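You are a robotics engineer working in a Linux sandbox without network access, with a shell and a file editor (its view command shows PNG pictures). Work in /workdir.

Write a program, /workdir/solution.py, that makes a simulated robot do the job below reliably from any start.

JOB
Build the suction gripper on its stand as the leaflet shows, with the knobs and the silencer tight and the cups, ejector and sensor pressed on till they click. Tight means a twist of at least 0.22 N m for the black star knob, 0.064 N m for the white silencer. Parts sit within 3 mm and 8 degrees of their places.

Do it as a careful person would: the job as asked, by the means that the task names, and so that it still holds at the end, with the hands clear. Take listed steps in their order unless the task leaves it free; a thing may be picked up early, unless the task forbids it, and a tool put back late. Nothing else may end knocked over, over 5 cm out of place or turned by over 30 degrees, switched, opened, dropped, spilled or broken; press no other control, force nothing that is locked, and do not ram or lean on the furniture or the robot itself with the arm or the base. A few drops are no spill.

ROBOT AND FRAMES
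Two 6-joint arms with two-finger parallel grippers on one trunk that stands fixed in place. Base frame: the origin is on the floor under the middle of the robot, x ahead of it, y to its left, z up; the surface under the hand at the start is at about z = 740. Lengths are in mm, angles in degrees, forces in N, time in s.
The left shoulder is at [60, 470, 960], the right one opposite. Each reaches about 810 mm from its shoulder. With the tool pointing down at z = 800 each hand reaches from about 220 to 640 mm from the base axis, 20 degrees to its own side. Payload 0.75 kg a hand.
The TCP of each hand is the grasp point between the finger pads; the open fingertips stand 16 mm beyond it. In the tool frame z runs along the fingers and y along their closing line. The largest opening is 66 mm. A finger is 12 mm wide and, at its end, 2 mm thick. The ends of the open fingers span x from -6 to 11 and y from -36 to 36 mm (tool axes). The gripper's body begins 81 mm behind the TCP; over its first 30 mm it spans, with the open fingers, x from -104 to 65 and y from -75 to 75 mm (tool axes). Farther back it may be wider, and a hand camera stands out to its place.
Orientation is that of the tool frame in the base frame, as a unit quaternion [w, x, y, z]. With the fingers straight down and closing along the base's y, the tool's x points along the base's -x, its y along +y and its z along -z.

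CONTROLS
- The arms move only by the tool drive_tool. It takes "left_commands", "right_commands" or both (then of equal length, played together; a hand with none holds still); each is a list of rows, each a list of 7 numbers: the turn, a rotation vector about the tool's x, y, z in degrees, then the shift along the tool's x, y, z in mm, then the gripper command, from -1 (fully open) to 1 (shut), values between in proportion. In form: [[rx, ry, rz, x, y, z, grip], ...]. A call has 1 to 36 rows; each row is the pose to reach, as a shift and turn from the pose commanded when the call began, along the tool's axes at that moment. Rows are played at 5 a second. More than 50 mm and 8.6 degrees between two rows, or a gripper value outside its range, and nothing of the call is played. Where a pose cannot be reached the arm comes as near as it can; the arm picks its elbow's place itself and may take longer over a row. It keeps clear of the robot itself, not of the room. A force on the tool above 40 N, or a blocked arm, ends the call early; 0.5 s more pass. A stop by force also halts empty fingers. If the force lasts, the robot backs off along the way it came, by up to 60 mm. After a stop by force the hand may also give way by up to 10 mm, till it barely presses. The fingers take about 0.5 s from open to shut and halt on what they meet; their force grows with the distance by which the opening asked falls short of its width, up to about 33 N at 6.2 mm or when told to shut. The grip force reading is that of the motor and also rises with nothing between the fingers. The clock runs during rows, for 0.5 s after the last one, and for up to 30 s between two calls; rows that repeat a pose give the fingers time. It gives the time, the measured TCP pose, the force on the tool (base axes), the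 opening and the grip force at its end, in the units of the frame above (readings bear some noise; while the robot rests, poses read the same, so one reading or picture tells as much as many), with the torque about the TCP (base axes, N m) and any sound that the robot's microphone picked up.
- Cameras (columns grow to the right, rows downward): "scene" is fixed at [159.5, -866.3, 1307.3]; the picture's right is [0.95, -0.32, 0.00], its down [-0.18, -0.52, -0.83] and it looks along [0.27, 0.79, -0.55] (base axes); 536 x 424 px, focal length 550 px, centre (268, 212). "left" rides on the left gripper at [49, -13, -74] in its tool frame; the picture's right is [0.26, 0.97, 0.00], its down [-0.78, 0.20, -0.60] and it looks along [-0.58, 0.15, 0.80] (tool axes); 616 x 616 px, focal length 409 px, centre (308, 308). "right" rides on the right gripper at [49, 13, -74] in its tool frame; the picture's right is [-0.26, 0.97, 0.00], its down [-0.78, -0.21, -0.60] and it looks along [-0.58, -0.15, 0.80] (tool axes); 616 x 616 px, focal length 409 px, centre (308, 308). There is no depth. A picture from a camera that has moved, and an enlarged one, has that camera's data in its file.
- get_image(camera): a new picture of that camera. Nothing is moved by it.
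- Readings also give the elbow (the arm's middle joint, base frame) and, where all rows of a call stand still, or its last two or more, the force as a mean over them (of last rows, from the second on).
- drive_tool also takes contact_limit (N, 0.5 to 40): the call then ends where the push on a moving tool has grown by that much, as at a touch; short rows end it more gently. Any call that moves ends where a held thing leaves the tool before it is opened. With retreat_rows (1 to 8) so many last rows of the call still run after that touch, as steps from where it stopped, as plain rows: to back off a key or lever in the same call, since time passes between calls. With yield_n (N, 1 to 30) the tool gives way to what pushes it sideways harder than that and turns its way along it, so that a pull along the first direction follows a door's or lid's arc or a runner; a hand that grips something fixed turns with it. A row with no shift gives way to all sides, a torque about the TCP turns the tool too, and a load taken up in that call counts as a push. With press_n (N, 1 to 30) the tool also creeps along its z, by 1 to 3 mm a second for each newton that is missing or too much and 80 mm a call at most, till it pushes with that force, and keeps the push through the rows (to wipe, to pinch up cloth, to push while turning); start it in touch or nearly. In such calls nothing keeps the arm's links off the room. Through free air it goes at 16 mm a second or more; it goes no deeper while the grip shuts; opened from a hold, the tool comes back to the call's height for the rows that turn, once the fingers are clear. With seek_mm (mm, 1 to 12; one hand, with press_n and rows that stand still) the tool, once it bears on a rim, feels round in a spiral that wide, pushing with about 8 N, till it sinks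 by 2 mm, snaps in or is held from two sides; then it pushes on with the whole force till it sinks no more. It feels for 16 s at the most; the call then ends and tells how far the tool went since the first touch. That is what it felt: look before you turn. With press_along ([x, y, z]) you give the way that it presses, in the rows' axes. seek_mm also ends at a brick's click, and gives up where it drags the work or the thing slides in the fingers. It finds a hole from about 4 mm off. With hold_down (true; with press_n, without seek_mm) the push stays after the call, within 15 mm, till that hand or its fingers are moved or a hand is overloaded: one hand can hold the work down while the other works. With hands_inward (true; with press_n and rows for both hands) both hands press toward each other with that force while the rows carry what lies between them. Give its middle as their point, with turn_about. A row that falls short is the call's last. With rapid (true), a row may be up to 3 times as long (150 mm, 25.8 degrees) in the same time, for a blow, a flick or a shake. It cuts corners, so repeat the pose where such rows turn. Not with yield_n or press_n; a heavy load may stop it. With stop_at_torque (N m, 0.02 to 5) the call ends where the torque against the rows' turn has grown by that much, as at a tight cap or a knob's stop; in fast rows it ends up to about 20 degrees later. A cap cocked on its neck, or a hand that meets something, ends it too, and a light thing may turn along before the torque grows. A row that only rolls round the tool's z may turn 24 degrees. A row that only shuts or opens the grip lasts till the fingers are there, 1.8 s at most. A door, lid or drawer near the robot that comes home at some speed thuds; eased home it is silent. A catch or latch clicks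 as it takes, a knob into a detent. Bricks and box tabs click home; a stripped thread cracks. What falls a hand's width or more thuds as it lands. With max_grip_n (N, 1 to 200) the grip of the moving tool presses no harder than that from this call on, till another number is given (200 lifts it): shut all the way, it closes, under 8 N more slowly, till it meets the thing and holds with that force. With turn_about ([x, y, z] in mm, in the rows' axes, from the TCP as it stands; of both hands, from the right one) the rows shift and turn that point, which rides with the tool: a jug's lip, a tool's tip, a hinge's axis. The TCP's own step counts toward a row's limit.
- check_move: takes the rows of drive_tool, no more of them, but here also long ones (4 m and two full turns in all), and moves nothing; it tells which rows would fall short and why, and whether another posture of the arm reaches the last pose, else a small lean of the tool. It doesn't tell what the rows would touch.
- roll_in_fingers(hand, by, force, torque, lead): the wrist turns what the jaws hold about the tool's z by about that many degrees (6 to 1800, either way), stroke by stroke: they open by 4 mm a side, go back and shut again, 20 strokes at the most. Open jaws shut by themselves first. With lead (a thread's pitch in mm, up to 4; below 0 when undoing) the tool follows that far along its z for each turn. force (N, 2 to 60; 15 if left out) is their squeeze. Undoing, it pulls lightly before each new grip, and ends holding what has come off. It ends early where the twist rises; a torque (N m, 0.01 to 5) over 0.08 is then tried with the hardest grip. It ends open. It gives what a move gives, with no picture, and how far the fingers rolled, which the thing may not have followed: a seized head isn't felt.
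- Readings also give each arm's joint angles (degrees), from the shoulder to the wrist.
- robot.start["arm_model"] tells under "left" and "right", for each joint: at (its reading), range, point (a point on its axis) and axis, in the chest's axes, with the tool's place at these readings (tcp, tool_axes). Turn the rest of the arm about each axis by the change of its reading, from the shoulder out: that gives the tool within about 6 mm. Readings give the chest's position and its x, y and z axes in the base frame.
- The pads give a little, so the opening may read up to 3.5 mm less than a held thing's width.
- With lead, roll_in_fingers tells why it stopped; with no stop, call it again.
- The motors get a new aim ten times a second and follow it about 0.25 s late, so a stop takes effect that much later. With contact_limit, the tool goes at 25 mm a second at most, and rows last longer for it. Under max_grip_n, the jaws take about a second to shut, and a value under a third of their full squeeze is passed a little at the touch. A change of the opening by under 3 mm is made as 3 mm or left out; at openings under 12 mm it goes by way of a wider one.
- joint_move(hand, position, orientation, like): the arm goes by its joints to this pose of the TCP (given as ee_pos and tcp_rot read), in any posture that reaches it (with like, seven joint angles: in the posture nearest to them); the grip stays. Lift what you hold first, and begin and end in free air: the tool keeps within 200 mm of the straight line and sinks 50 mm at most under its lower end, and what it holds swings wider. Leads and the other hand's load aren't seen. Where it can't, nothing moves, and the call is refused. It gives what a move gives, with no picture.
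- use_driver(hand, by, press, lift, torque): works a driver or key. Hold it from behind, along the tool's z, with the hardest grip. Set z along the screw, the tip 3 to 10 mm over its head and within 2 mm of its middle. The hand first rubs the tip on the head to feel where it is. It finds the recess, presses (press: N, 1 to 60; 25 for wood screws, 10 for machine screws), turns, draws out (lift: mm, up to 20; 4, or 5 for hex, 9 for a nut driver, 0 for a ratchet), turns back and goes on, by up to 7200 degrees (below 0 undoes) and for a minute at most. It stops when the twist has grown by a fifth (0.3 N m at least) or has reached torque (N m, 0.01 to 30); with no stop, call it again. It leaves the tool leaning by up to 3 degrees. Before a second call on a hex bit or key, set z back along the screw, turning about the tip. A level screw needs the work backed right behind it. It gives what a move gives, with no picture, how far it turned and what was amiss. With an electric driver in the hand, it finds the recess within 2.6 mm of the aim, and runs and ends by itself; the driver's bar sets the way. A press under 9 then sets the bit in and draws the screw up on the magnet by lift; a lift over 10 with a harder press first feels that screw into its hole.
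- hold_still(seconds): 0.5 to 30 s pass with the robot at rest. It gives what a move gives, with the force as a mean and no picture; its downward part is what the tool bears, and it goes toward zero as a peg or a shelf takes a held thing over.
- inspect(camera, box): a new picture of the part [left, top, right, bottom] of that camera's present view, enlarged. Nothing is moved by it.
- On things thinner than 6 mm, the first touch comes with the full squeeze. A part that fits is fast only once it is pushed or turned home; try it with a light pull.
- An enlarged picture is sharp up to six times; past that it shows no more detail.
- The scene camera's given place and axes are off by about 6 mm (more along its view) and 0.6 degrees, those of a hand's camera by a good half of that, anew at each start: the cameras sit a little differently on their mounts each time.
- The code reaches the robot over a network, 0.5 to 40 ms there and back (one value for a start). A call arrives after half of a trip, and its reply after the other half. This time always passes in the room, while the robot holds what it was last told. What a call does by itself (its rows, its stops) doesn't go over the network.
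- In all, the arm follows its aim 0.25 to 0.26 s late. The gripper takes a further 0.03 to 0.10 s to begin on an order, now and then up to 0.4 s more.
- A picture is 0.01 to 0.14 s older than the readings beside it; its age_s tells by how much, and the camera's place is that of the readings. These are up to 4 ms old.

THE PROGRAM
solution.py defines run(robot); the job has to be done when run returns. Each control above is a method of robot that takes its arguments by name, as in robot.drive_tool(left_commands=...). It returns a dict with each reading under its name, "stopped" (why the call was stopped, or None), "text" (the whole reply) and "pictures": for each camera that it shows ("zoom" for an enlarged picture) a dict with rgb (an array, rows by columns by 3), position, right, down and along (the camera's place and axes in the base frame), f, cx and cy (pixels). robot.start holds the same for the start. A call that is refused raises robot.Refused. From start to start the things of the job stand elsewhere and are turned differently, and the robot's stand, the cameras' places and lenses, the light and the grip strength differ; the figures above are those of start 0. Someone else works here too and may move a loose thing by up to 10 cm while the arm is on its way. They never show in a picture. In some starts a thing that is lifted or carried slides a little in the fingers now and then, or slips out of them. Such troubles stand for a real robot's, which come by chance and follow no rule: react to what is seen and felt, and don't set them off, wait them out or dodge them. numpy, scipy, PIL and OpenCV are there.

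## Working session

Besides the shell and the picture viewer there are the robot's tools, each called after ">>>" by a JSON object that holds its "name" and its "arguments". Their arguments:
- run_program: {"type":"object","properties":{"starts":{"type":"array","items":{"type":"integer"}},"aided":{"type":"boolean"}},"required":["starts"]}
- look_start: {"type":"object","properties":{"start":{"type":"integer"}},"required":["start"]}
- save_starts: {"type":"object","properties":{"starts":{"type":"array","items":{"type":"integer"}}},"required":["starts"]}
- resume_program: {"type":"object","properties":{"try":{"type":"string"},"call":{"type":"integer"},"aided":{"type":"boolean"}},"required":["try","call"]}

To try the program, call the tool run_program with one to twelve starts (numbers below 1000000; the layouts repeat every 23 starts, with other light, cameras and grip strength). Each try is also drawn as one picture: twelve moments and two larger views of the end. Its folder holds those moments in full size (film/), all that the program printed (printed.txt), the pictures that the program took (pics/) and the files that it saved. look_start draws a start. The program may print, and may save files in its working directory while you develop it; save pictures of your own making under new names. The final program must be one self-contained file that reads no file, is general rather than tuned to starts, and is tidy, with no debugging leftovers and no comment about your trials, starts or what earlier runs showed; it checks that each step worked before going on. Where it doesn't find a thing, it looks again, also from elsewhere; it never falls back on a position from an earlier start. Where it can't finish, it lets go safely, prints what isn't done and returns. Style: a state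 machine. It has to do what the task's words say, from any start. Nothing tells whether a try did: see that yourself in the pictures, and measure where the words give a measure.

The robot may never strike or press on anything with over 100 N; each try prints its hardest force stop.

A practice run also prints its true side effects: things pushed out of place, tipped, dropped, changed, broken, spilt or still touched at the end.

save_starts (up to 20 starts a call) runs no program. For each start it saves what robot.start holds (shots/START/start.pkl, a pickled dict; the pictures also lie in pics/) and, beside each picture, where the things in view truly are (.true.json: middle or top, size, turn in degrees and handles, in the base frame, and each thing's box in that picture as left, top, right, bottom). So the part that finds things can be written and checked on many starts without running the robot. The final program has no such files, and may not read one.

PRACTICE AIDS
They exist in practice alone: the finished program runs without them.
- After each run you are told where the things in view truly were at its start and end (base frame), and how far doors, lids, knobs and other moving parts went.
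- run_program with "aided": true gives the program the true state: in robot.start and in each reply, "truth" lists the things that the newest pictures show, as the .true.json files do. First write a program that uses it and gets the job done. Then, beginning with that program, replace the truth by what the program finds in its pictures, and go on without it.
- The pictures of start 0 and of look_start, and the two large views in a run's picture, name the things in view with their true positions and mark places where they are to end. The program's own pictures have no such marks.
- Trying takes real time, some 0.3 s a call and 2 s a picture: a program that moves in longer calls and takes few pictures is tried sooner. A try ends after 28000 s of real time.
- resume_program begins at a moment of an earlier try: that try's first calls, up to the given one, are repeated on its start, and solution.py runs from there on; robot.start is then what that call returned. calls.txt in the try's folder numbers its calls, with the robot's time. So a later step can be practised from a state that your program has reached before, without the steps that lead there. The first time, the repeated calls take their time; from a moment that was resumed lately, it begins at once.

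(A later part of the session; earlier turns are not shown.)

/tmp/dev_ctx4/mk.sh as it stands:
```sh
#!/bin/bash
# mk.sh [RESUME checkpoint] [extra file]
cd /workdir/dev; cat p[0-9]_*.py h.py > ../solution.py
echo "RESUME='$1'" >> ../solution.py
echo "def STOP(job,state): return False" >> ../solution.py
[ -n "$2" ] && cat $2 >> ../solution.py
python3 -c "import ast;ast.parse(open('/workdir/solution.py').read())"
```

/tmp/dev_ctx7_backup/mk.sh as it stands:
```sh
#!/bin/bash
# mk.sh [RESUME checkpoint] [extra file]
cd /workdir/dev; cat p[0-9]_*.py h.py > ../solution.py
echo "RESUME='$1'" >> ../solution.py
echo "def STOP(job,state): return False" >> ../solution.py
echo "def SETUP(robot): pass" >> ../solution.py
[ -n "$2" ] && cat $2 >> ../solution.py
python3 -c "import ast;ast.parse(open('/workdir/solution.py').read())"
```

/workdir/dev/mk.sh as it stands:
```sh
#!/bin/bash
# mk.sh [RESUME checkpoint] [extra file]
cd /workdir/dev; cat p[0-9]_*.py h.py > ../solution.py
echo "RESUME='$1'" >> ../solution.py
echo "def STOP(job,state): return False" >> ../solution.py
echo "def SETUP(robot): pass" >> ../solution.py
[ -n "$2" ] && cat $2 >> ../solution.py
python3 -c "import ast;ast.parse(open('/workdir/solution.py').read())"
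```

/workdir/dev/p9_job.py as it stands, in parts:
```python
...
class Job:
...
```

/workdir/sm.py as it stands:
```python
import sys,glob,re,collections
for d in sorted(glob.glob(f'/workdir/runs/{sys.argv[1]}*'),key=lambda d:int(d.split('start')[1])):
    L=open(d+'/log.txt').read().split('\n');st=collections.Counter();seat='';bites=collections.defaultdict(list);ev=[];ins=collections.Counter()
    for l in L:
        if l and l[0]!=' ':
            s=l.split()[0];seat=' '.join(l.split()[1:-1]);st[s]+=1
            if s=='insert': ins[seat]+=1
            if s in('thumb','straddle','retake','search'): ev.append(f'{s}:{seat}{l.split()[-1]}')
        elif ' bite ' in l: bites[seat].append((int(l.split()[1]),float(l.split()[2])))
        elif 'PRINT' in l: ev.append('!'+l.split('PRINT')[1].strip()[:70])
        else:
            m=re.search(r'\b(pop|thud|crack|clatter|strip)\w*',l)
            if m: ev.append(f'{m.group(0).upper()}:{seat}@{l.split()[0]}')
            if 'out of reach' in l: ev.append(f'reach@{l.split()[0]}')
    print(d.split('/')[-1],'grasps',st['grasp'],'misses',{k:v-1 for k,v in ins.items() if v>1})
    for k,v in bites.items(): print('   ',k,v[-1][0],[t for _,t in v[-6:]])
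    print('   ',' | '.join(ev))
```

```bash
cd /workdir; grep -n "PRINT ejector" runs/040_start2/log.txt; awk '/^choose/{c=NR} /PRINT ejector/{print c; exit}' runs/040_start2/log.txt; n=$(grep -n "PRINT ejector" runs/040_start2/log.txt | head -1 | cut -d: -f1); sed -n "$((n-16)),$((n+52))p" runs/040_start2/log.txt | cut -c1-190
```

```text
672:      PRINT ejector, grasp: the fingers do not get down to the part
699:      PRINT ejector, grasp: the fingers do not get down to the part
654
  347 717s drive r right_c=29 p[285.3, -465.8, 1078.4] F[5.57, 0.78, 3.14] M[0.06, 0.08, 0.05] w26.4 g0.1  
  348 722s drive l left_co=20 p[548.8, 258.2, 911.3] F[-10.68, 5.4, -0.6] M[-0.07, 0.12, 0.03] w66.0 g0.1  
  349 pic l
      part sup 0.62 n 65 err 0.46 sd [0.39, 0.39, 0.53, 0.47, 0.32, 1.28]
      moved [ 0.  -0.   0.   0.1 -0.1 -0.4]
grasp ejector @349
      move left lean -52 w 56 [66.0, 66.0] pad [2.5 0.  7.5] cost 7.77 seated False at [554.  243.1 750.2]
  350 731s drive l left_co=35 p[561.5, 242.2, 775.4] F[0.91, -0.64, 2.47] M[-0.06, 0.13, 0.03] w66.0 g0.0  
  351 pic l
      part sup 0.85 n 172 err 0.43 sd [0.36, 0.34, 0.2, 0.08, 0.08, 0.28]
      moved [-0.1  0.1  0.4  1.  -0.8 -2.1]
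  352 733s drive l left_co=9 p[564.8, 241.1, 774.6] F[-7.43, 2.09, 3.13] M[0.11, 0.05, 0.02] w66.0 g0.0  
  353 736s drive l left_co=9 p[562.0, 242.7, 770.6] F[-15.95, 4.02, 3.55] M[0.08, -0.1, 0.05] w66.0 g0.0  
  354 737s drive l left_co=7 p[563.3, 242.2, 753.6] F[-19.94, 4.91, 6.11] M[0.08, 0.13, 0.02] w66.0 g0.0  
  355 739s drive l left_co=3 p[565.3, 241.6, 753.3] F[-20.27, 4.47, 7.66] M[0.11, 0.11, 0.04] w66.0 g0.1  
  356 740s drive l left_co=3 p[565.5, 241.5, 753.3] F[-23.17, 5.36, 9.07] M[0.08, 0.14, 0.02] w66.0 g0.0  
      PRINT ejector, grasp: the fingers do not get down to the part
recover ejector @356
  357 741s drive l left_co=2 p[565.6, 241.4, 753.4] F[-22.91, 5.81, 8.96] M[0.02, 0.11, 0.02] w66.0 g0.0  
  358 743s drive l left_co=8 p[557.8, 243.3, 772.6] F[8.27, -2.07, -4.55] M[-0.01, -0.15, -0.06] w66.0 g0.1  
look_round ejector @358
  359 750s drive l left_co=36 p[558.0, 281.0, 952.7] F[-0.2, 0.3, -2.7] M[-0.09, -0.05, 0.1] w66.0 g0.0  
  360 752s drive l left_co=6 p[558.5, 280.9, 953.0] F[7.46, -2.58, -0.96] M[-0.02, 0.14, 0.15] w66.0 g0.2  
  361 pic l
  362 760s drive l left_co=29 p[520.7, 229.9, 956.6] F[13.47, -6.15, 1.0] M[0.02, 0.13, -0.11] w66.0 g0.0  
  363 pic l
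choose ejector @363
approach ejector @363
  364 766s drive l left_co=17 p[544.1, 256.8, 906.3] F[-4.97, 1.29, 0.98] M[-0.01, -0.11, 0.09] w66.0 g0.1  
  365 pic l
      part sup 0.58 n 59 err 0.47 sd [0.4, 0.39, 0.55, 0.53, 0.32, 1.33]
      moved [ 0.  -0.  -0.8 -0.4  0.3 -0.4]
grasp ejector @365
      move left lean -52 w 56 [66.0, 66.0] pad [2.5 0.  7.5] cost 8.83 seated False at [555.1 242.7 750.2]
  366 775s drive l left_co=35 p[565.6, 241.8, 781.7] F[1.35, -0.91, 2.72] M[-0.04, 0.16, 0.06] w66.0 g0.1  
  367 pic l
      part sup 0.78 n 149 err 0.44 sd [0.37, 0.36, 0.23, 0.12, 0.09, 0.35]
      moved [-0.1  0.1  0.2  0.6 -0.7 -1.9]
  368 778s drive l left_co=9 p[565.4, 241.0, 774.2] F[-9.87, 2.73, 3.35] M[0.1, 0.09, 0.03] w66.0 g0.0  
  369 780s drive l left_co=9 p[562.4, 242.0, 770.2] F[-15.1, 4.08, 3.77] M[0.12, 0.09, -0.02] w66.0 g0.1  
  370 782s drive l left_co=7 p[564.0, 241.6, 751.1] F[-2.92, 0.88, 2.91] M[0.07, 0.12, 0.01] w66.0 g0.1  
  371 783s drive l left_co=3 p[563.6, 241.5, 750.6] F[-16.53, 4.23, 5.39] M[0.09, 0.05, 0.08] w66.0 g0.1  
  372 784s drive l left_co=3 p[565.9, 241.0, 753.5] F[-24.26, 5.86, 7.77] M[0.02, -0.08, 0.13] w66.0 g0.1  
      PRINT ejector, grasp: the fingers do not get down to the part
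recover ejector @372
  373 785s drive l left_co=2 p[566.0, 241.0, 753.6] F[-24.83, 5.65, 7.71] M[0.02, -0.09, 0.07] w66.0 g0.0  
  374 787s drive l left_co=8 p[557.9, 242.8, 772.2] F[3.55, -0.56, -5.51] M[-0.01, -0.14, -0.03] w66.0 g0.1  
look_round ejector @374
  375 795s drive l left_co=36 p[560.1, 279.9, 953.3] F[15.8, -6.0, 2.4] M[-0.02, 0.11, 0.11] w66.0 g0.1  
  376 797s drive l left_co=6 p[558.5, 280.4, 953.8] F[3.11, -0.88, -2.06] M[-0.04, -0.1, 0.09] w66.0 g0.0  
  377 pic l
  378 804s drive l left_co=29 p[522.6, 230.5, 956.2] F[13.28, -6.43, 1.12] M[0.08, 0.03, -0.11] w66.0 g0.0  
  379 pic l
choose ejector @379
approach ejector @379
  380 810s drive l left_co=17 p[543.6, 253.6, 905.2] F[-6.17, 1.99, 1.02] M[0.02, -0.12, 0.12] w66.0 g0.0  
  381 pic l
      part sup 0.59 n 61 err 0.51 sd [0.4, 0.39, 0.56, 0.54, 0.32, 1.34]
      moved [ 0.  -0.  -0.1  0.2 -0.1 -0.4]
grasp ejector @381
      move left lean -52 w 56 [66.0, 66.0] pad [2.5 0.  7.5] cost 9.89 seated False at [555.8 242.2 750.2]
  382 820s drive l left_co=35 p[567.0, 238.6, 783.3] F[1.56, -0.76, 2.63] M[-0.08, 0.13, 0.08] w66.0 g0.1  
  383 pic l
      part sup 0.83 n 156 err 0.46 sd [0.37, 0.36, 0.23, 0.09, 0.09, 0.36]
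      moved [-0.1  0.   0.2  0.5  0.  -1.7]
  384 822s drive l left_co=9 p[565.6, 241.8, 773.5] F[-15.26, 3.87, 3.26] M[0.13, -0.1, 0.09] w66.0 g0.0  
  385 824s drive l left_co=9 p[565.9, 240.8, 774.1] F[3.65, 0.11, 2.11] M[0.13, 0.09, 0.02] w66.0 g0.1  
  386 827s drive l left_co=9 p[564.5, 242.5, 771.1] F[-3.63, 1.09, 2.92] M[0.14, 0.11, 0.04] w66.0 g0.1  
  387 829s drive l left_co=7 p[564.2, 242.6, 752.6] F[-18.63, 4.61, 6.57] M[0.09, 0.13, 0.02] w66.0 g0.0  
```

```bash
cd /workdir; python3 sm.py 037_start1 | head -12; grep -n "^[a-z]" runs/037_start1/log.txt | grep -i silencer | tail -12;  grep -n "^[a-z]" runs/037_start18/log.txt | grep -i silencer | tail -12
```

```text
037_start1 grasps 27 misses {}
    right star knob -18 [0.15, 0.14, 0.14, 0.28, 0.56, 0.53]
    left star knob 0 [0.08, 0.07, 0.17, 0.24, 0.45, 0.62]
    silencer -162 [0.1, 0.11, 0.13, 0.15, 0.24, 0.34]
    thumb:ejector@452 | POP:silencer@543 | thumb:silencer@633 | !silencer, thumb: the part does not click | thumb:silencer@646 | !The suction gripper is built. | !done 980 19 cpu 187 MB 377
037_start11 grasps 26 misses {'left cross arm': 1, 'right near cup': 1}
    left star knob 0 [0.08, 0.08, 0.11, 0.14, 0.45, 0.66]
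    right star knob 0 [0.09, 0.11, 0.18, 0.24, 0.44, 0.61]
    silencer -54 [0.13, 0.14, 0.19, 0.2, 0.22, 0.29]
    !left star knob, grasp: the fingers have missed the part | !The suction gripper is built. | !done 896 19 cpu 173 MB 355
037_start12 grasps 23 misses {'left cross arm': 1}
    right star knob -18 [0.17, 0.14, 0.17, 0.35, 0.72, 0.59]
977:check_spot silencer @509
981:approach silencer @510
987:grasp silencer @513
999:align silencer @520
1032:insert silencer @528
1043:screw silencer @530
1200:thumb silencer @633
1215:recover silencer @646
1216:thumb silencer @646
1228:release silencer @657
1232:verify silencer @660
1240:choose silencer @661
990:grasp silencer @528
1002:align silencer @535
1009:recover silencer @537
1011:align silencer @538
1035:insert silencer @545
1046:screw silencer @547
1152:thumb silencer @614
1168:recover silencer @628
1169:thumb silencer @628
1183:release silencer @641
1187:verify silencer @644
1195:choose silencer @645
```

```bash
cd /workdir; ls runs/037_start1 | grep "_633_\|_614_"; cat > dev/x8.py <<'E'
PATIENCE=4
_first=[True]
_step=Job.step
def _st(self,state):
    if _first[0]:
        _first[0]=False;state='release'
        self.clearing,self.asides=False,0
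    return _step(self,state)
Job.step=_st
def STOP(job,state): return 'silencer' in job.world.fitted
E
cd dev; ./mk.sh /workdir/runs/037_start1/ck_633_thumb.pkl x8.py
```

```text
ck_633_thumb.pkl
```

>>> {"name": "resume_program", "arguments": {"try": "037_start1", "call": 633, "aided": true}}

```text
start 1: the program ran to its end; ended at 1331 s after 22 calls; force stops 0; side effects: none; picture: runs/044_start1/film.png
truly, at the start (base frame, mm): green spring middle [285.0, 169.0, 751.0], turned 162.0 degrees; red cross arm middle [453.0, 234.0, 769.0], turned -84.0 degrees; red cross arm middle [673.0, -339.0, 769.0], turned 19.0 degrees; green spring middle [435.0, 315.0, 751.0], turned -99.0 degrees; green spring middle [531.0, -185.0, 751.0], turned -34.0 degrees; brass collar middle [580.0, 102.0, 746.0], turned 146.0 degrees; brass collar middle [641.0, 405.0, 746.0], turned 83.0 degrees; brass collar middle [603.0, -423.0, 746.0], turned 96.0 degrees; green spring middle [608.0, 141.0, 751.0], turned 137.0 degrees; brass collar middle [513.0, -225.0, 746.0], turned 118.0 degrees; blue suction cup middle [476.0, 393.0, 754.0], turned -14.0 degrees; blue suction cup middle [450.0, 510.0, 754.0], turned -72.0 degrees; black star knob middle [597.0, 201.0, 753.0], turned 153.0 degrees; blue suction cup middle [327.0, -391.0, 754.0], turned 128.0 degrees; blue suction cup middle [351.0, -70.0, 754.0], turned 63.0 degrees; grey vacuum ejector middle [635.0, 271.0, 751.0], turned -78.0 degrees
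truly, at the end (base frame, mm): green spring middle [285.0, 169.0, 751.0], turned 162.0 degrees; red cross arm middle [450.0, 141.0, 819.0], turned -90.0 degrees; red cross arm middle [448.0, -79.0, 819.0], turned -90.0 degrees; green spring middle [531.0, -185.0, 751.0], turned -34.0 degrees; brass collar middle [580.0, 102.0, 746.0], turned 146.0 degrees; brass collar middle [603.0, -423.0, 746.0], turned 96.0 degrees; green spring middle [608.0, 141.0, 751.0], turned 137.0 degrees; brass collar middle [513.0, -225.0, 746.0], turned 118.0 degrees; blue suction cup middle [476.0, 393.0, 754.0], turned -14.0 degrees; blue suction cup middle [450.0, 510.0, 754.0], turned -72.0 degrees; black star knob middle [449.0, 141.0, 815.0], turned 109.0 degrees; blue suction cup middle [327.0, -391.0, 754.0], turned 128.0 degrees; blue suction cup middle [351.0, -70.0, 754.0], turned 63.0 degrees; grey vacuum ejector middle [449.0, 59.0, 808.0], turned 89.0 degrees; black star knob middle [449.0, -79.0, 815.0], turned -112.0 degrees; white silencer middle [449.0, 59.0, 833.0], turned 138.0 degrees
choose 655 7 cpu 3 MB 132
```

```bash
cd /workdir; head -62 runs/044_start1/log.txt | cut -c1-220
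```

```text
thumb silencer @633
  634 1296s drive l left_co=3 p[450.8, 57.0, 850.7] F[-10.3, 9.9, -0.2] M[-0.16, -0.14, -0.07] w16.5 g32.9  
  635 1297s drive l left_co=2 p[450.8, 56.9, 851.7] F[-10.12, 10.0, -1.09] M[-0.09, -0.06, -0.12] w26.4 g0.1  
  636 1299s drive l left_co=7 p[450.5, 57.3, 872.6] F[1.16, -1.72, -4.56] M[-0.14, -0.07, 0.04] w26.4 g0.1  
verify silencer @636
  637 pic l
      stand sup 0.85 n 248 err 0.57 sd [0.22, 0.15, 0.07, 0.21, 0.12, 0.41]
      drift [ 0.2  0.2  0.1  0.5 -0.9  0.7]
      base sup 0.98 n 61 err 0.39 sd [0.27, 0.29, 0.28, 0.13, 0.12, 0.36]
      base [-0.1  0.  -0.6 -1.4  0.3  0. ]
      seated sup 0.93 n 71 err 0.39 sd [0.49, 0.62, 1.9, 0.22, 0.2, 0.93]
      VERIFY [-0.7  0.3  0.   0.1  0.2  0.6]
straddle silencer @637
  638 1304s drive l left_co=21 p[454.0, 58.2, 889.9] F[0.56, -0.73, -2.24] M[0.1, 0.06, -0.13] w40.6 g0.0  
  639 pic l
      stand sup 0.81 n 263 err 0.51 sd [0.17, 0.13, 0.07, 0.17, 0.11, 0.2]
      drift [ 0.3 -0.3 -0.2 -1.1 -0.8 -0.6]
      base sup 0.95 n 75 err 0.57 sd [0.27, 0.3, 0.36, 0.13, 0.15, 0.38]
      base [ 0.   0.  -0.1 -0.2  0.6  0.1]
  640 1306s drive l left_co=8 p[452.7, 62.3, 868.5] F[0.11, 0.56, 2.43] M[0.03, -0.05, -0.12] w40.6 g0.1  
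  641 1309s drive l left_co=10 p[453.4, 59.4, 878.8] F[1.5, -0.57, 3.15] M[0.1, 0.04, -0.12] w40.6 g0.0  
thumb silencer @641
  642 1311s drive l left_co=7 p[453.5, 59.5, 852.0] F[1.11, -1.55, 2.71] M[0.11, 0.06, 0.01] w40.6 g0.1  
  643 1312s drive l left_co=2 p[453.4, 59.6, 851.7] F[1.26, -1.44, 2.81] M[0.12, 0.06, 0.05] w40.6 g0.0  
  644 1314s drive l left_co=9 p[453.4, 60.2, 848.8] F[0.91, -0.38, 3.13] M[0.08, -0.01, -0.07] w40.6 g0.0  
  645 1316s drive l left_co=6 p[453.3, 60.0, 836.8] F[1.04, -1.67, 2.9] M[0.14, 0.02, 0.01] w40.6 g0.0  
  646 1318s drive l left_co=8 p[452.8, 61.0, 834.1] F[-3.7, 3.86, 8.09] M[-0.05, -0.16, 0.0] w40.6 g0.2  
  647 1320s drive l left_co=8 p[452.9, 61.0, 833.9] F[-2.24, 2.15, 12.96] M[-0.06, -0.15, 0.02] w40.6 g0.0  
  648 1322s drive l left_co=8 p[452.9, 61.1, 833.7] F[-1.15, 1.05, 18.41] M[-0.07, -0.01, -0.03] w40.6 g0.3  
  649 1324s drive l left_co=8 p[452.9, 60.9, 832.6] F[-1.29, 0.96, 24.57] M[0.04, -0.12, 0.01] w40.6 g0.0  heard: snap
  650 1326s drive l left_co=3 p[452.1, 61.5, 835.4] F[-7.3, 7.5, -1.7] M[-0.1, -0.05, 0.03] w40.6 g0.1  
  651 1327s drive l left_co=5 p[452.9, 60.5, 846.4] F[0.34, -0.61, -4.74] M[-0.09, -0.05, 0.03] w40.6 g0.1  
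release silencer @651
  652 1328s drive l left_co=3 p[452.7, 61.4, 847.8] F[-8.6, 8.1, -1.9] M[-0.05, -0.09, -0.04] w40.6 g0.1  
  653 1329s drive l left_co=2 p[452.8, 61.3, 848.0] F[-7.29, 7.45, -1.48] M[-0.01, -0.1, 0.01] w40.6 g0.0  
  654 1331s drive l left_co=5 p[453.6, 60.5, 863.0] F[0.65, -0.25, -4.89] M[-0.1, -0.04, -0.03] w40.6 g0.1  
verify silencer @654
  655 pic l
      stand sup 0.75 n 197 err 0.38 sd [0.2, 0.21, 0.07, 0.18, 0.13, 0.31]
      drift [ 0.2 -0.1 -0.2 -1.  -0.7 -0.4]
      base sup 0.97 n 86 err 0.46 sd [0.27, 0.29, 0.26, 0.09, 0.12, 0.3]
      base [ 0.   0.  -0.3  0.1  0.3  0.1]
      seated sup 0.96 n 74 err 0.42 sd [0.58, 0.45, 1.91, 0.14, 0.2, 0.76]
      VERIFY [ 0.5  0.2  0.1  0.  -0.1  0. ]
      PRINT choose 655 7 cpu 3 MB 132
```

```bash
cd /workdir/dev; ./mk.sh "" x4.py
```

```text
(no output)
```

>>> {"name": "run_program", "arguments": {"starts": [10,14,16,17,19,23,24,38,41,27], "aided": true}}

```text
start 10: the program ran to its end; ended at 1666 s after 831 calls; force stops 0; side effects: none; picture: runs/045_start10/film.png
truly, at the start (base frame, mm): green spring middle [512.0, 268.0, 751.0], turned -95.0 degrees; red cross arm middle [425.0, 425.0, 769.0], turned 19.0 degrees; red cross arm middle [338.0, -125.0, 769.0], turned 86.0 degrees; green spring middle [663.0, 386.0, 751.0], turned 90.0 degrees; green spring middle [535.0, 163.0, 751.0], turned 47.0 degrees; brass collar middle [453.0, 158.0, 746.0], turned 128.0 degrees; brass collar middle [292.0, 337.0, 746.0], turned 101.0 degrees; brass collar middle [466.0, -41.0, 746.0], turned -31.0 degrees; green spring middle [573.0, 175.0, 751.0], turned 82.0 degrees; brass collar middle [510.0, -328.0, 746.0], turned 119.0 degrees; blue suction cup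 middle [334.0, 581.0, 754.0], turned -99.0 degrees; blue suction cup middle [251.0, 405.0, 754.0], turned -124.0 degrees; black star knob middle [530.0, 337.0, 753.0], turned 123.0 degrees; blue suction cup middle [379.0, -216.0, 754.0], turned 12.0 degrees; blue suction cup middle [277.0, -246.0, 754.0], turned 108.0 degrees; grey vacuum ejector middle [537.0, 545.0, 751.0], turned 156.0 degrees
truly, at the end (base frame, mm): green spring middle [415.0, 239.0, 813.0], turned -124.0 degrees; red cross arm middle [350.0, 239.0, 819.0], turned 90.0 degrees; red cross arm middle [348.0, 19.0, 819.0], turned 89.0 degrees; blue suction cup middle [284.0, 239.0, 851.0], turned -174.0 degrees; blue suction cup middle [416.0, 238.0, 851.0], turned -123.0 degrees; black star knob middle [350.0, 239.0, 815.0], turned 84.0 degrees; blue suction cup middle [414.0, 19.0, 851.0], turned 11.0 degrees; blue suction cup middle [282.0, 20.0, 851.0], turned 122.0 degrees; grey vacuum ejector middle [350.0, 157.0, 808.0], turned 90.0 degrees; black star knob middle [349.0, 19.0, 815.0], turned 94.0 degrees; white silencer middle [350.0, 157.0, 833.0], turned -33.0 degrees; part sensor middle [349.0, 83.0, 812.0], turned -64.0 degrees
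The suction gripper is built.
done 831 19 cpu 130 MB 353

start 14: the program ran to its end; ended at 1843 s after 880 calls; force stops 0; side effects: none; picture: runs/045_start14/film.png
truly, at the start (base frame, mm): green spring middle [239.0, -9.0, 751.0], turned -171.0 degrees; red cross arm middle [431.0, 237.0, 769.0], turned -94.0 degrees; red cross arm middle [716.0, -372.0, 769.0], turned 159.0 degrees; green spring middle [296.0, 93.0, 751.0], turned -64.0 degrees; green spring middle [527.0, -89.0, 751.0], turned 57.0 degrees; brass collar middle [312.0, 321.0, 746.0], turned -9.0 degrees; brass collar middle [277.0, 278.0, 746.0], turned 32.0 degrees; brass collar middle [277.0, -118.0, 746.0], turned -62.0 degrees; green spring middle [562.0, -36.0, 751.0], turned 146.0 degrees; brass collar middle [382.0, -337.0, 746.0], turned 157.0 degrees; blue suction cup middle [599.0, 122.0, 754.0], turned -103.0 degrees; blue suction cup middle [307.0, 415.0, 754.0], turned -27.0 degrees; black star knob middle [527.0, 28.0, 753.0], turned -173.0 degrees; blue suction cup middle [556.0, -280.0, 754.0], turned 143.0 degrees; blue suction cup middle [337.0, -257.0, 754.0], turned -90.0 degrees; grey vacuum ejector middle [492.0, 326.0, 751.0], turned 17.0 degrees
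truly, at the end (base frame, mm): green spring middle [334.0, 90.0, 813.0], turned 158.0 degrees; red cross arm middle [400.0, 91.0, 819.0], turned -90.0 degrees; red cross arm middle [399.0, -129.0, 819.0], turned -90.0 degrees; green spring middle [465.0, 91.0, 813.0], turned -126.0 degrees; green spring middle [332.0, -129.0, 813.0], turned 36.0 degrees; brass collar middle [466.0, 91.0, 830.0], turned 35.0 degrees; brass collar middle [333.0, 91.0, 830.0], turned 12.0 degrees; brass collar middle [464.0, -129.0, 830.0], turned -15.0 degrees; green spring middle [464.0, -129.0, 813.0], turned 166.0 degrees; brass collar middle [332.0, -129.0, 830.0], turned -173.0 degrees; blue suction cup middle [466.0, 91.0, 851.0], turned -136.0 degrees; blue suction cup middle [334.0, 91.0, 851.0], turned -71.0 degrees; black star knob middle [399.0, -129.0, 815.0], turned 37.0 degrees; blue suction cup middle [333.0, -129.0, 851.0], turned 173.0 degrees; blue suction cup middle [465.0, -129.0, 851.0], turned -87.0 degrees; grey vacuum ejector middle [399.0, 9.0, 808.0], turned -90.0 degrees
right star knob, grasp: the part is not where it was
The suction gripper is built.
done 880 19 cpu 148 MB 354

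start 16: the program ran to its end; ended at 1825 s after 926 calls; force stops 0; side effects: none; picture: runs/045_start16/film.png
truly, at the start (base frame, mm): green spring middle [590.0, -88.0, 751.0], turned 103.0 degrees; red cross arm middle [336.0, 206.0, 769.0], turned -69.0 degrees; red cross arm middle [651.0, -375.0, 769.0], turned -111.0 degrees; green spring middle [626.0, 162.0, 751.0], turned -162.0 degrees; green spring middle [301.0, -294.0, 751.0], turned -69.0 degrees; brass collar middle [292.0, 332.0, 746.0], turned 10.0 degrees; brass collar middle [520.0, -33.0, 746.0], turned -98.0 degrees; brass collar middle [608.0, -44.0, 746.0], turned 122.0 degrees; green spring middle [570.0, -1.0, 751.0], turned 152.0 degrees; brass collar middle [525.0, -206.0, 746.0], turned 166.0 degrees; blue suction cup middle [475.0, 243.0, 754.0], turned -162.0 degrees; blue suction cup middle [364.0, 328.0, 754.0], turned -124.0 degrees; black star knob middle [553.0, 203.0, 753.0], turned -144.0 degrees; blue suction cup middle [624.0, -207.0, 754.0], turned -59.0 degrees; blue suction cup middle [532.0, -127.0, 754.0], turned -99.0 degrees; grey vacuum ejector middle [316.0, 451.0, 751.0], turned 29.0 degrees
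truly, at the end (base frame, mm): green spring middle [466.0, -130.0, 813.0], turned 131.0 degrees; red cross arm middle [399.0, 91.0, 819.0], turned -89.0 degrees; red cross arm middle [400.0, -130.0, 819.0], turned -90.0 degrees; green spring middle [465.0, 91.0, 813.0], turned -176.0 degrees; green spring middle [334.0, -131.0, 813.0], turned -54.0 degrees; brass collar middle [465.0, 92.0, 830.0], turned -4.0 degrees; brass collar middle [466.0, -129.0, 830.0], turned -81.0 degrees; brass collar middle [333.0, 90.0, 830.0], turned 136.0 degrees; green spring middle [333.0, 91.0, 813.0], turned 171.0 degrees; brass collar middle [334.0, -130.0, 830.0], turned -178.0 degrees; blue suction cup middle [333.0, 90.0, 851.0], turned 167.0 degrees; blue suction cup middle [465.0, 92.0, 851.0], turned -141.0 degrees; black star knob middle [399.0, 91.0, 815.0], turned 171.0 degrees; blue suction cup middle [466.0, -130.0, 851.0], turned -16.0 degrees; blue suction cup middle [334.0, -130.0, 851.0], turned 145.0 degrees; grey vacuum ejector middle [399.0, 9.0, 808.0], turned -89.0 degrees
silencer, thumb: the part does not click
The suction gripper is built.
done 926 19 cpu 138 MB 371

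start 17: the program ran to its end; ended at 1375 s after 691 calls; force stops 1, the hardest at 40 N; side effects: none; picture: runs/045_start17/film.png
truly, at the start (base frame, mm): green spring middle [587.0, -103.0, 751.0], turned 141.0 degrees; red cross arm middle [412.0, 228.0, 769.0], turned -99.0 degrees; red cross arm middle [654.0, -219.0, 769.0], turned -15.0 degrees; green spring middle [573.0, 132.0, 751.0], turned 23.0 degrees; green spring middle [501.0, -354.0, 751.0], turned 59.0 degrees; brass collar middle [629.0, 75.0, 746.0], turned -79.0 degrees; brass collar middle [413.0, 169.0, 746.0], turned -31.0 degrees; brass collar middle [312.0, -120.0, 746.0], turned 26.0 degrees; green spring middle [284.0, -437.0, 751.0], turned -102.0 degrees; brass collar middle [535.0, -377.0, 746.0], turned -94.0 degrees; blue suction cup middle [371.0, 331.0, 754.0], turned 67.0 degrees; blue suction cup middle [726.0, 295.0, 754.0], turned 139.0 degrees; black star knob middle [577.0, 242.0, 753.0], turned -104.0 degrees; blue suction cup middle [407.0, -385.0, 754.0], turned -39.0 degrees; blue suction cup middle [330.0, -403.0, 754.0], turned 49.0 degrees; grey vacuum ejector middle [567.0, 395.0, 751.0], turned -36.0 degrees
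truly, at the end (base frame, mm): green spring middle [587.0, -103.0, 751.0], turned 141.0 degrees; red cross arm middle [449.0, 91.0, 819.0], turned -89.0 degrees; red cross arm middle [449.0, -129.0, 819.0], turned 90.0 degrees; green spring middle [573.0, 132.0, 751.0], turned 23.0 degrees; green spring middle [501.0, -354.0, 751.0], turned 59.0 degrees; brass collar middle [413.0, 169.0, 746.0], turned -31.0 degrees; brass collar middle [312.0, -120.0, 746.0], turned 26.0 degrees; green spring middle [284.0, -437.0, 751.0], turned -102.0 degrees; brass collar middle [535.0, -377.0, 746.0], turned -94.0 degrees; blue suction cup middle [371.0, 331.0, 754.0], turned 67.0 degrees; blue suction cup middle [726.0, 295.0, 754.0], turned 139.0 degrees; black star knob middle [449.0, 91.0, 815.0], turned -160.0 degrees; blue suction cup middle [407.0, -385.0, 754.0], turned -39.0 degrees; blue suction cup middle [330.0, -403.0, 754.0], turned 49.0 degrees; grey vacuum ejector middle [449.0, 9.0, 809.0], turned -89.0 degrees; black star knob middle [449.0, -129.0, 815.0], turned 16.0 degrees
silencer, thumb: the part does not click
silencer, thumb: the part does not click
silencer, thumb: the part does not click
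silencer, thumb: the part does not click
Not done: silencer, left far spring, left near spring, right far spring, right near spring, left far collar, left near collar, right far collar, right near collar, left far cup, left near cup, right far cup, right near cup.
done 691 6 cpu 103 MB 355

start 19: the program ran to its end; ended at 1931 s after 996 calls; force stops 0; side effects: none; picture: runs/045_start19/film.png
truly, at the start (base frame, mm): green spring middle [569.0, 349.0, 751.0], turned 44.0 degrees; red cross arm middle [256.0, 558.0, 769.0], turned -174.0 degrees; red cross arm middle [451.0, -239.0, 769.0], turned -75.0 degrees; green spring middle [577.0, 535.0, 751.0], turned 36.0 degrees; green spring middle [559.0, -70.0, 751.0], turned -43.0 degrees; brass collar middle [560.0, 311.0, 746.0], turned 86.0 degrees; brass collar middle [551.0, 385.0, 746.0], turned 17.0 degrees; brass collar middle [509.0, 80.0, 746.0], turned 94.0 degrees; green spring middle [419.0, -35.0, 751.0], turned -99.0 degrees; brass collar middle [396.0, 79.0, 746.0], turned 174.0 degrees; blue suction cup middle [339.0, 525.0, 754.0], turned 6.0 degrees; blue suction cup middle [443.0, 606.0, 754.0], turned 145.0 degrees; black star knob middle [581.0, 161.0, 753.0], turned 83.0 degrees; blue suction cup middle [556.0, 220.0, 754.0], turned -58.0 degrees; blue suction cup middle [248.0, 124.0, 754.0], turned 62.0 degrees; grey vacuum ejector middle [429.0, 497.0, 751.0], turned 158.0 degrees
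truly, at the end (base frame, mm): green spring middle [466.0, 391.0, 813.0], turned 15.0 degrees; red cross arm middle [400.0, 391.0, 819.0], turned 90.0 degrees; red cross arm middle [400.0, 171.0, 819.0], turned 90.0 degrees; green spring middle [465.0, 171.0, 813.0], turned 37.0 degrees; brass collar middle [466.0, 392.0, 830.0], turned 56.0 degrees; brass collar middle [334.0, 390.0, 830.0], turned 108.0 degrees; green spring middle [334.0, 391.0, 813.0], turned -81.0 degrees; blue suction cup middle [334.0, 171.0, 851.0], turned -55.0 degrees; blue suction cup middle [466.0, 170.0, 851.0], turned 143.0 degrees; black star knob middle [400.0, 391.0, 815.0], turned 80.0 degrees; blue suction cup middle [334.0, 391.0, 851.0], turned -41.0 degrees; blue suction cup middle [466.0, 391.0, 851.0], turned 33.0 degrees; grey vacuum ejector middle [399.0, 309.0, 807.0], turned -90.0 degrees; black star knob middle [399.0, 171.0, 815.0], turned 170.0 degrees; white silencer middle [399.0, 309.0, 833.0], turned 5.0 degrees; part sensor middle [399.0, 235.0, 812.0], turned -50.0 degrees
left near cup, thumb: the part does not click
left near cup, thumb: the part does not click
left near cup, thumb: the part does not click
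left near cup, thumb: the part does not click
Not done: left near cup.
done 996 18 cpu 127 MB 354

start 23: the program ran to its end; ended at 1971 s after 966 calls; force stops 0; side effects: none; picture: runs/045_start23/film.png
truly, at the start (base frame, mm): green spring middle [282.0, 51.0, 751.0], turned 8.0 degrees; red cross arm middle [293.0, 291.0, 769.0], turned 178.0 degrees; red cross arm middle [439.0, -327.0, 769.0], turned 88.0 degrees; green spring middle [383.0, 207.0, 751.0], turned 109.0 degrees; green spring middle [352.0, -380.0, 751.0], turned -180.0 degrees; brass collar middle [672.0, 312.0, 746.0], turned -124.0 degrees; brass collar middle [458.0, -387.0, 746.0], turned -145.0 degrees; green spring middle [515.0, -47.0, 751.0], turned -8.0 degrees; brass collar middle [618.0, -192.0, 746.0], turned 17.0 degrees; blue suction cup middle [454.0, 236.0, 754.0], turned -178.0 degrees; blue suction cup middle [556.0, 267.0, 754.0], turned 123.0 degrees; black star knob middle [454.0, 178.0, 753.0], turned 115.0 degrees; blue suction cup middle [335.0, -439.0, 754.0], turned 33.0 degrees; blue suction cup middle [280.0, -285.0, 754.0], turned 65.0 degrees; grey vacuum ejector middle [536.0, 193.0, 751.0], turned -45.0 degrees; black star knob middle [544.0, 25.0, 753.0], turned 152.0 degrees
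truly, at the end (base frame, mm): red cross arm middle [400.0, 90.0, 819.0], turned -90.0 degrees; red cross arm middle [398.0, -129.0, 819.0], turned 90.0 degrees; green spring middle [466.0, 90.0, 813.0], turned 111.0 degrees; brass collar middle [466.0, 90.0, 830.0], turned -154.0 degrees; blue suction cup middle [334.0, 91.0, 851.0], turned 153.0 degrees; blue suction cup middle [466.0, 90.0, 851.0], turned 108.0 degrees; black star knob middle [400.0, 91.0, 815.0], turned 104.0 degrees; blue suction cup middle [464.0, -130.0, 851.0], turned 66.0 degrees; grey vacuum ejector middle [399.0, 9.0, 808.0], turned -90.0 degrees; black star knob middle [399.0, -129.0, 815.0], turned -133.0 degrees; white silencer middle [399.0, 9.0, 833.0], turned -62.0 degrees; part sensor middle [399.0, -65.0, 812.0], turned -14.0 degrees
The suction gripper is built.
done 966 19 cpu 148 MB 376

start 24: the program ran to its end; ended at 2273 s after 1124 calls; force stops 0; side effects: none; picture: runs/045_start24/film.png
truly, at the start (base frame, mm): green spring middle [285.0, 169.0, 751.0], turned 162.0 degrees; red cross arm middle [453.0, 234.0, 769.0], turned -84.0 degrees; red cross arm middle [673.0, -339.0, 769.0], turned 19.0 degrees; green spring middle [435.0, 315.0, 751.0], turned -99.0 degrees; green spring middle [531.0, -185.0, 751.0], turned -34.0 degrees; brass collar middle [580.0, 102.0, 746.0], turned 146.0 degrees; brass collar middle [641.0, 405.0, 746.0], turned 83.0 degrees; brass collar middle [603.0, -423.0, 746.0], turned 96.0 degrees; green spring middle [608.0, 141.0, 751.0], turned 137.0 degrees; brass collar middle [513.0, -225.0, 746.0], turned 118.0 degrees; blue suction cup middle [476.0, 393.0, 754.0], turned -14.0 degrees; blue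 suction cup middle [450.0, 510.0, 754.0], turned -72.0 degrees; black star knob middle [597.0, 200.0, 753.0], turned 153.0 degrees; blue suction cup middle [327.0, -391.0, 754.0], turned 128.0 degrees; blue suction cup middle [351.0, -70.0, 754.0], turned 63.0 degrees; grey vacuum ejector middle [635.0, 270.0, 751.0], turned -78.0 degrees
truly, at the end (base frame, mm): red cross arm middle [449.0, 141.0, 819.0], turned -89.0 degrees; red cross arm middle [450.0, -79.0, 819.0], turned -90.0 degrees; green spring middle [515.0, 142.0, 813.0], turned -114.0 degrees; brass collar middle [514.0, 143.0, 830.0], turned 21.0 degrees; blue suction cup middle [383.0, 139.0, 851.0], turned -46.0 degrees; blue suction cup middle [515.0, 142.0, 851.0], turned -118.0 degrees; black star knob middle [449.0, 141.0, 815.0], turned 109.0 degrees; blue suction cup middle [384.0, -79.0, 851.0], turned 157.0 degrees; blue suction cup middle [516.0, -79.0, 851.0], turned 107.0 degrees; grey vacuum ejector middle [449.0, 59.0, 808.0], turned 90.0 degrees; black star knob middle [449.0, -79.0, 815.0], turned -141.0 degrees; white silencer middle [449.0, 59.0, 833.0], turned -14.0 degrees; part sensor middle [449.0, -15.0, 812.0], turned 86.0 degrees
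left cross arm, check_spot: the part is not where it was put
right star knob, grasp: the part is not where it was
left star knob, screw: the hand is blocked
The suction gripper is built.
done 1124 19 cpu 159 MB 356

start 38: the program ran to its end; ended at 1958 s after 976 calls; force stops 0; side effects: none; picture: runs/045_start38/film.png
truly, at the start (base frame, mm): green spring middle [467.0, 178.0, 751.0], turned -21.0 degrees; red cross arm middle [416.0, 286.0, 769.0], turned -92.0 degrees; red cross arm middle [338.0, -379.0, 769.0], turned -106.0 degrees; green spring middle [459.0, 455.0, 751.0], turned -15.0 degrees; green spring middle [517.0, 42.0, 751.0], turned 36.0 degrees; brass collar middle [297.0, 364.0, 746.0], turned 62.0 degrees; brass collar middle [221.0, 326.0, 746.0], turned -88.0 degrees; brass collar middle [454.0, -235.0, 746.0], turned 120.0 degrees; green spring middle [257.0, -281.0, 751.0], turned -111.0 degrees; brass collar middle [324.0, -308.0, 746.0], turned 3.0 degrees; blue suction cup middle [302.0, 229.0, 754.0], turned 70.0 degrees; blue suction cup middle [230.0, 424.0, 754.0], turned 98.0 degrees; black star knob middle [499.0, -8.0, 753.0], turned -129.0 degrees; blue suction cup middle [458.0, -123.0, 754.0], turned -8.0 degrees; blue suction cup middle [585.0, -341.0, 754.0], turned 33.0 degrees; grey vacuum ejector middle [478.0, 124.0, 751.0], turned 19.0 degrees
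truly, at the end (base frame, mm): green spring middle [284.0, 140.0, 813.0], turned 40.0 degrees; red cross arm middle [350.0, 139.0, 819.0], turned -91.0 degrees; red cross arm middle [349.0, -81.0, 819.0], turned -90.0 degrees; green spring middle [416.0, 138.0, 813.0], turned -65.0 degrees; green spring middle [282.0, -81.0, 813.0], turned 20.0 degrees; brass collar middle [284.0, 140.0, 830.0], turned -138.0 degrees; brass collar middle [415.0, -81.0, 830.0], turned 150.0 degrees; green spring middle [415.0, -82.0, 813.0], turned -112.0 degrees; brass collar middle [283.0, -80.0, 830.0], turned 34.0 degrees; blue suction cup middle [416.0, 138.0, 851.0], turned 101.0 degrees; blue suction cup middle [284.0, 140.0, 851.0], turned 52.0 degrees; black star knob middle [349.0, -81.0, 815.0], turned -144.0 degrees; blue suction cup middle [283.0, -80.0, 851.0], turned 53.0 degrees; blue suction cup middle [415.0, -81.0, 851.0], turned 79.0 degrees; grey vacuum ejector middle [350.0, 57.0, 808.0], turned 90.0 degrees; black star knob middle [350.0, 139.0, 815.0], turned -45.0 degrees
left near collar, grasp: the part is not where it was
The suction gripper is built.
done 976 19 cpu 144 MB 368

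start 41: the program ran to its end; ended at 1671 s after 838 calls; force stops 0; side effects: none; picture: runs/045_start41/film.png
truly, at the start (base frame, mm): green spring middle [487.0, 405.0, 751.0], turned -19.0 degrees; red cross arm middle [372.0, 223.0, 769.0], turned -89.0 degrees; red cross arm middle [312.0, -245.0, 769.0], turned -116.0 degrees; green spring middle [540.0, 21.0, 751.0], turned -162.0 degrees; green spring middle [579.0, 102.0, 751.0], turned 16.0 degrees; brass collar middle [487.0, 246.0, 746.0], turned 123.0 degrees; brass collar middle [341.0, 419.0, 746.0], turned -66.0 degrees; brass collar middle [532.0, -363.0, 746.0], turned 118.0 degrees; green spring middle [248.0, -475.0, 751.0], turned -143.0 degrees; brass collar middle [510.0, -126.0, 746.0], turned -81.0 degrees; blue suction cup middle [324.0, 289.0, 754.0], turned 56.0 degrees; blue suction cup middle [416.0, 300.0, 754.0], turned -131.0 degrees; black star knob middle [478.0, 305.0, 753.0], turned 31.0 degrees; blue suction cup middle [552.0, -430.0, 754.0], turned 155.0 degrees; blue suction cup middle [461.0, -382.0, 754.0], turned -130.0 degrees; grey vacuum ejector middle [527.0, 186.0, 751.0], turned 105.0 degrees
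truly, at the end (base frame, mm): green spring middle [335.0, 89.0, 813.0], turned -64.0 degrees; red cross arm middle [401.0, 89.0, 819.0], turned -90.0 degrees; red cross arm middle [399.0, -131.0, 819.0], turned -90.0 degrees; green spring middle [467.0, 89.0, 813.0], turned -15.0 degrees; brass collar middle [467.0, 88.0, 830.0], turned 109.0 degrees; brass collar middle [335.0, 89.0, 830.0], turned -111.0 degrees; brass collar middle [333.0, -131.0, 830.0], turned 149.0 degrees; green spring middle [333.0, -130.0, 813.0], turned -59.0 degrees; blue suction cup middle [467.0, 89.0, 851.0], turned 42.0 degrees; blue suction cup middle [335.0, 89.0, 851.0], turned -162.0 degrees; black star knob middle [401.0, 89.0, 815.0], turned -16.0 degrees; blue suction cup middle [333.0, -131.0, 851.0], turned -100.0 degrees; grey vacuum ejector middle [400.0, 7.0, 808.0], turned 89.0 degrees; black star knob middle [399.0, -131.0, 815.0], turned -144.0 degrees; white silencer middle [400.0, 7.0, 833.0], turned -121.0 degrees; part sensor middle [400.0, -67.0, 812.0], turned 42.0 degrees
right far spring, grasp: the part is not where it was
The suction gripper is built.
done 838 19 cpu 137 MB 356

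start 27: the program ran to its end; ended at 1829 s after 899 calls; force stops 0; side effects: none; picture: runs/045_start27/film.png
truly, at the start (base frame, mm): green spring middle [490.0, 25.0, 751.0], turned 123.0 degrees; red cross arm middle [421.0, 346.0, 769.0], turned -90.0 degrees; red cross arm middle [364.0, -174.0, 769.0], turned 179.0 degrees; green spring middle [479.0, 63.0, 751.0], turned 81.0 degrees; green spring middle [565.0, -83.0, 751.0], turned -137.0 degrees; brass collar middle [232.0, 317.0, 746.0], turned 30.0 degrees; brass collar middle [523.0, 248.0, 746.0], turned 18.0 degrees; brass collar middle [203.0, -213.0, 746.0], turned 76.0 degrees; green spring middle [536.0, -162.0, 751.0], turned 37.0 degrees; brass collar middle [584.0, -267.0, 746.0], turned -134.0 degrees; blue suction cup middle [469.0, 557.0, 754.0], turned 62.0 degrees; blue suction cup middle [461.0, 472.0, 754.0], turned -125.0 degrees; black star knob middle [497.0, 176.0, 753.0], turned 13.0 degrees; blue suction cup middle [249.0, 21.0, 754.0], turned 99.0 degrees; blue suction cup middle [258.0, -121.0, 754.0], turned -64.0 degrees; grey vacuum ejector middle [338.0, 460.0, 751.0], turned -166.0 degrees
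truly, at the end (base frame, mm): green spring middle [418.0, 239.0, 813.0], turned 96.0 degrees; red cross arm middle [352.0, 239.0, 819.0], turned -91.0 degrees; red cross arm middle [349.0, 20.0, 819.0], turned 89.0 degrees; green spring middle [285.0, 241.0, 813.0], turned 49.0 degrees; green spring middle [415.0, 18.0, 813.0], turned -106.0 degrees; brass collar middle [417.0, 238.0, 830.0], turned -12.0 degrees; brass collar middle [286.0, 241.0, 830.0], turned 19.0 degrees; brass collar middle [415.0, 19.0, 830.0], turned -53.0 degrees; green spring middle [283.0, 21.0, 813.0], turned 66.0 degrees; brass collar middle [283.0, 20.0, 830.0], turned -98.0 degrees; blue suction cup middle [286.0, 241.0, 851.0], turned 0.0 degrees; blue suction cup middle [418.0, 238.0, 851.0], turned -172.0 degrees; black star knob middle [351.0, 239.0, 815.0], turned -31.0 degrees; blue suction cup middle [283.0, 21.0, 851.0], turned 162.0 degrees; blue suction cup middle [415.0, 19.0, 851.0], turned 118.0 degrees; grey vacuum ejector middle [350.0, 157.0, 808.0], turned -90.0 degrees
left cross arm, grasp: the part is not where it was
The suction gripper is built.
done 899 19 cpu 149 MB 352
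```

```bash
cd /workdir; python3 sm.py 045 | cut -c1-420
```

```text
045_start10 grasps 23 misses {}
    left star knob -18 [0.19, 0.1, 0.15, 0.4, 0.63, 0.55]
    right star knob -18 [0.16, 0.16, 0.2, 0.4, 0.69, 0.71]
    silencer -54 [0.15, 0.21, 0.27, 0.16, 0.3, 0.27]
    thumb:ejector@406 | !The suction gripper is built. | !done 831 19 cpu 130 MB 353
045_start14 grasps 26 misses {'ejector': 1}
    left star knob 0 [0.16, 0.16, 0.17, 0.19, 0.44, 0.6]
    right star knob 0 [0.1, 0.1, 0.17, 0.21, 0.46, 0.41]
    silencer -18 [0.1, 0.12, 0.12, 0.11, 0.23, 0.34]
    !right star knob, grasp: the part is not where it was | !The suction gripper is built. | !done 880 19 cpu 148 MB 354
045_start16 grasps 23 misses {'right far cup': 1}
    right star knob -126 [0.33, 0.33, 0.35, 0.4, 0.46, 0.52]
    left star knob 0 [0.14, 0.15, 0.15, 0.2, 0.41, 0.62]
    silencer -36 [0.18, 0.13, 0.15, 0.2, 0.29, 0.32]
    thumb:ejector@461 | POP:silencer@541 | straddle:silencer@585 | thumb:silencer@588 | !silencer, thumb: the part does not click | thumb:silencer@602 | !The suction gripper is built. | !done 926 19 cpu 138 MB 371
045_start17 grasps 14 misses {}
    right star knob -18 [0.1, 0.12, 0.18, 0.35, 0.74, 0.7]
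    left star knob 0 [0.08, 0.16, 0.14, 0.23, 0.43, 0.74]
    silencer -18 [0.1, 0.1, 0.1, 0.12, 0.19, 0.3]
    retake:silencer@551 | POP:silencer@590 | straddle:silencer@639 | thumb:silencer@642 | !silencer, thumb: the part does not click | thumb:silencer@652 | !silencer, thumb: the part does not click | thumb:silencer@663 | !silencer, thumb: the part does not click | thumb:silencer@674 | !silencer, thumb: the part does not click | !Not done: silencer, left far spring, left near spring, right far sprin | !done 691 6 cpu 1
045_start19 grasps 27 misses {}
    left star knob 0 [0.08, 0.14, 0.16, 0.24, 0.57, 0.62]
    right star knob -18 [0.23, 0.18, 0.28, 0.37, 0.68, 0.65]
    silencer -36 [0.1, 0.19, 0.22, 0.2, 0.33, 0.38]
    POP:silencer@569 | POP:silencer@584 | thumb:left near cup@945 | !left near cup, thumb: the part does not click | thumb:left near cup@956 | !left near cup, thumb: the part does not click | thumb:left near cup@969 | !left near cup, thumb: the part does not click | thumb:left near cup@982 | !left near cup, thumb: the part does not click | !Not done: left near cup. | !done 996 18 cpu 127 MB 354
045_start23 grasps 26 misses {'ejector': 1}
    left star knob -18 [0.15, 0.1, 0.19, 0.37, 0.8, 0.71]
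    right star knob -18 [0.14, 0.12, 0.18, 0.36, 0.64, 0.69]
    silencer -36 [0.11, 0.11, 0.12, 0.19, 0.28, 0.28]
    !The suction gripper is built. | !done 966 19 cpu 148 MB 376
045_start24 grasps 29 misses {}
    right star knob -18 [0.14, 0.11, 0.21, 0.37, 0.53, 0.49]
    left star knob -18 [0.17, 0.14, 0.24, 0.5, 0.71, 0.62]
    silencer -162 [0.21, 0.27, 0.2, 0.2, 0.31, 0.24]
    !left cross arm, check_spot: the part is not where it was put | !right star knob, grasp: the part is not where it was | !left star knob, screw: the hand is blocked | retake:left star knob@374 | thumb:ejector@534 | POP:silencer@629 | straddle:silencer@738 | thumb:silencer@742 | !The suction gripper is built. | !done 1124 19 cpu 159 MB 356
045_start27 grasps 25 misses {'right near cup': 1}
    left star knob 0 [0.14, 0.13, 0.14, 0.19, 0.4, 0.71]
    right star knob -90 [0.52, 0.38, 0.31, 0.37, 0.45, 0.42]
    silencer -18 [0.15, 0.08, 0.08, 0.16, 0.29, 0.29]
    !left cross arm, grasp: the part is not where it was | !The suction gripper is built. | !done 899 19 cpu 149 MB 352
045_start38 grasps 25 misses {'left cross arm': 1}
    left star knob -18 [0.17, 0.16, 0.23, 0.39, 0.58, 0.71]
    right star knob 0 [0.08, 0.14, 0.12, 0.13, 0.39, 0.53]
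    silencer -198 [0.18, 0.17, 0.25, 0.22, 0.27, 0.29]
    retake:silencer@518 | !left near collar, grasp: the part is not where it was | !The suction gripper is built. | !done 976 19 cpu 144 MB 368
045_start41 grasps 25 misses {'right far cup': 1}
    left star knob -18 [0.12, 0.14, 0.2, 0.36, 0.75, 0.72]
    right star knob -18 [0.1, 0.1, 0.14, 0.35, 0.42, 0.39]
    silencer -18 [0.09, 0.08, 0.12, 0.15, 0.23, 0.31]
    !right far spring, grasp: the part is not where it was | !The suction gripper is built. | !done 838 19 cpu 137 MB 356
```

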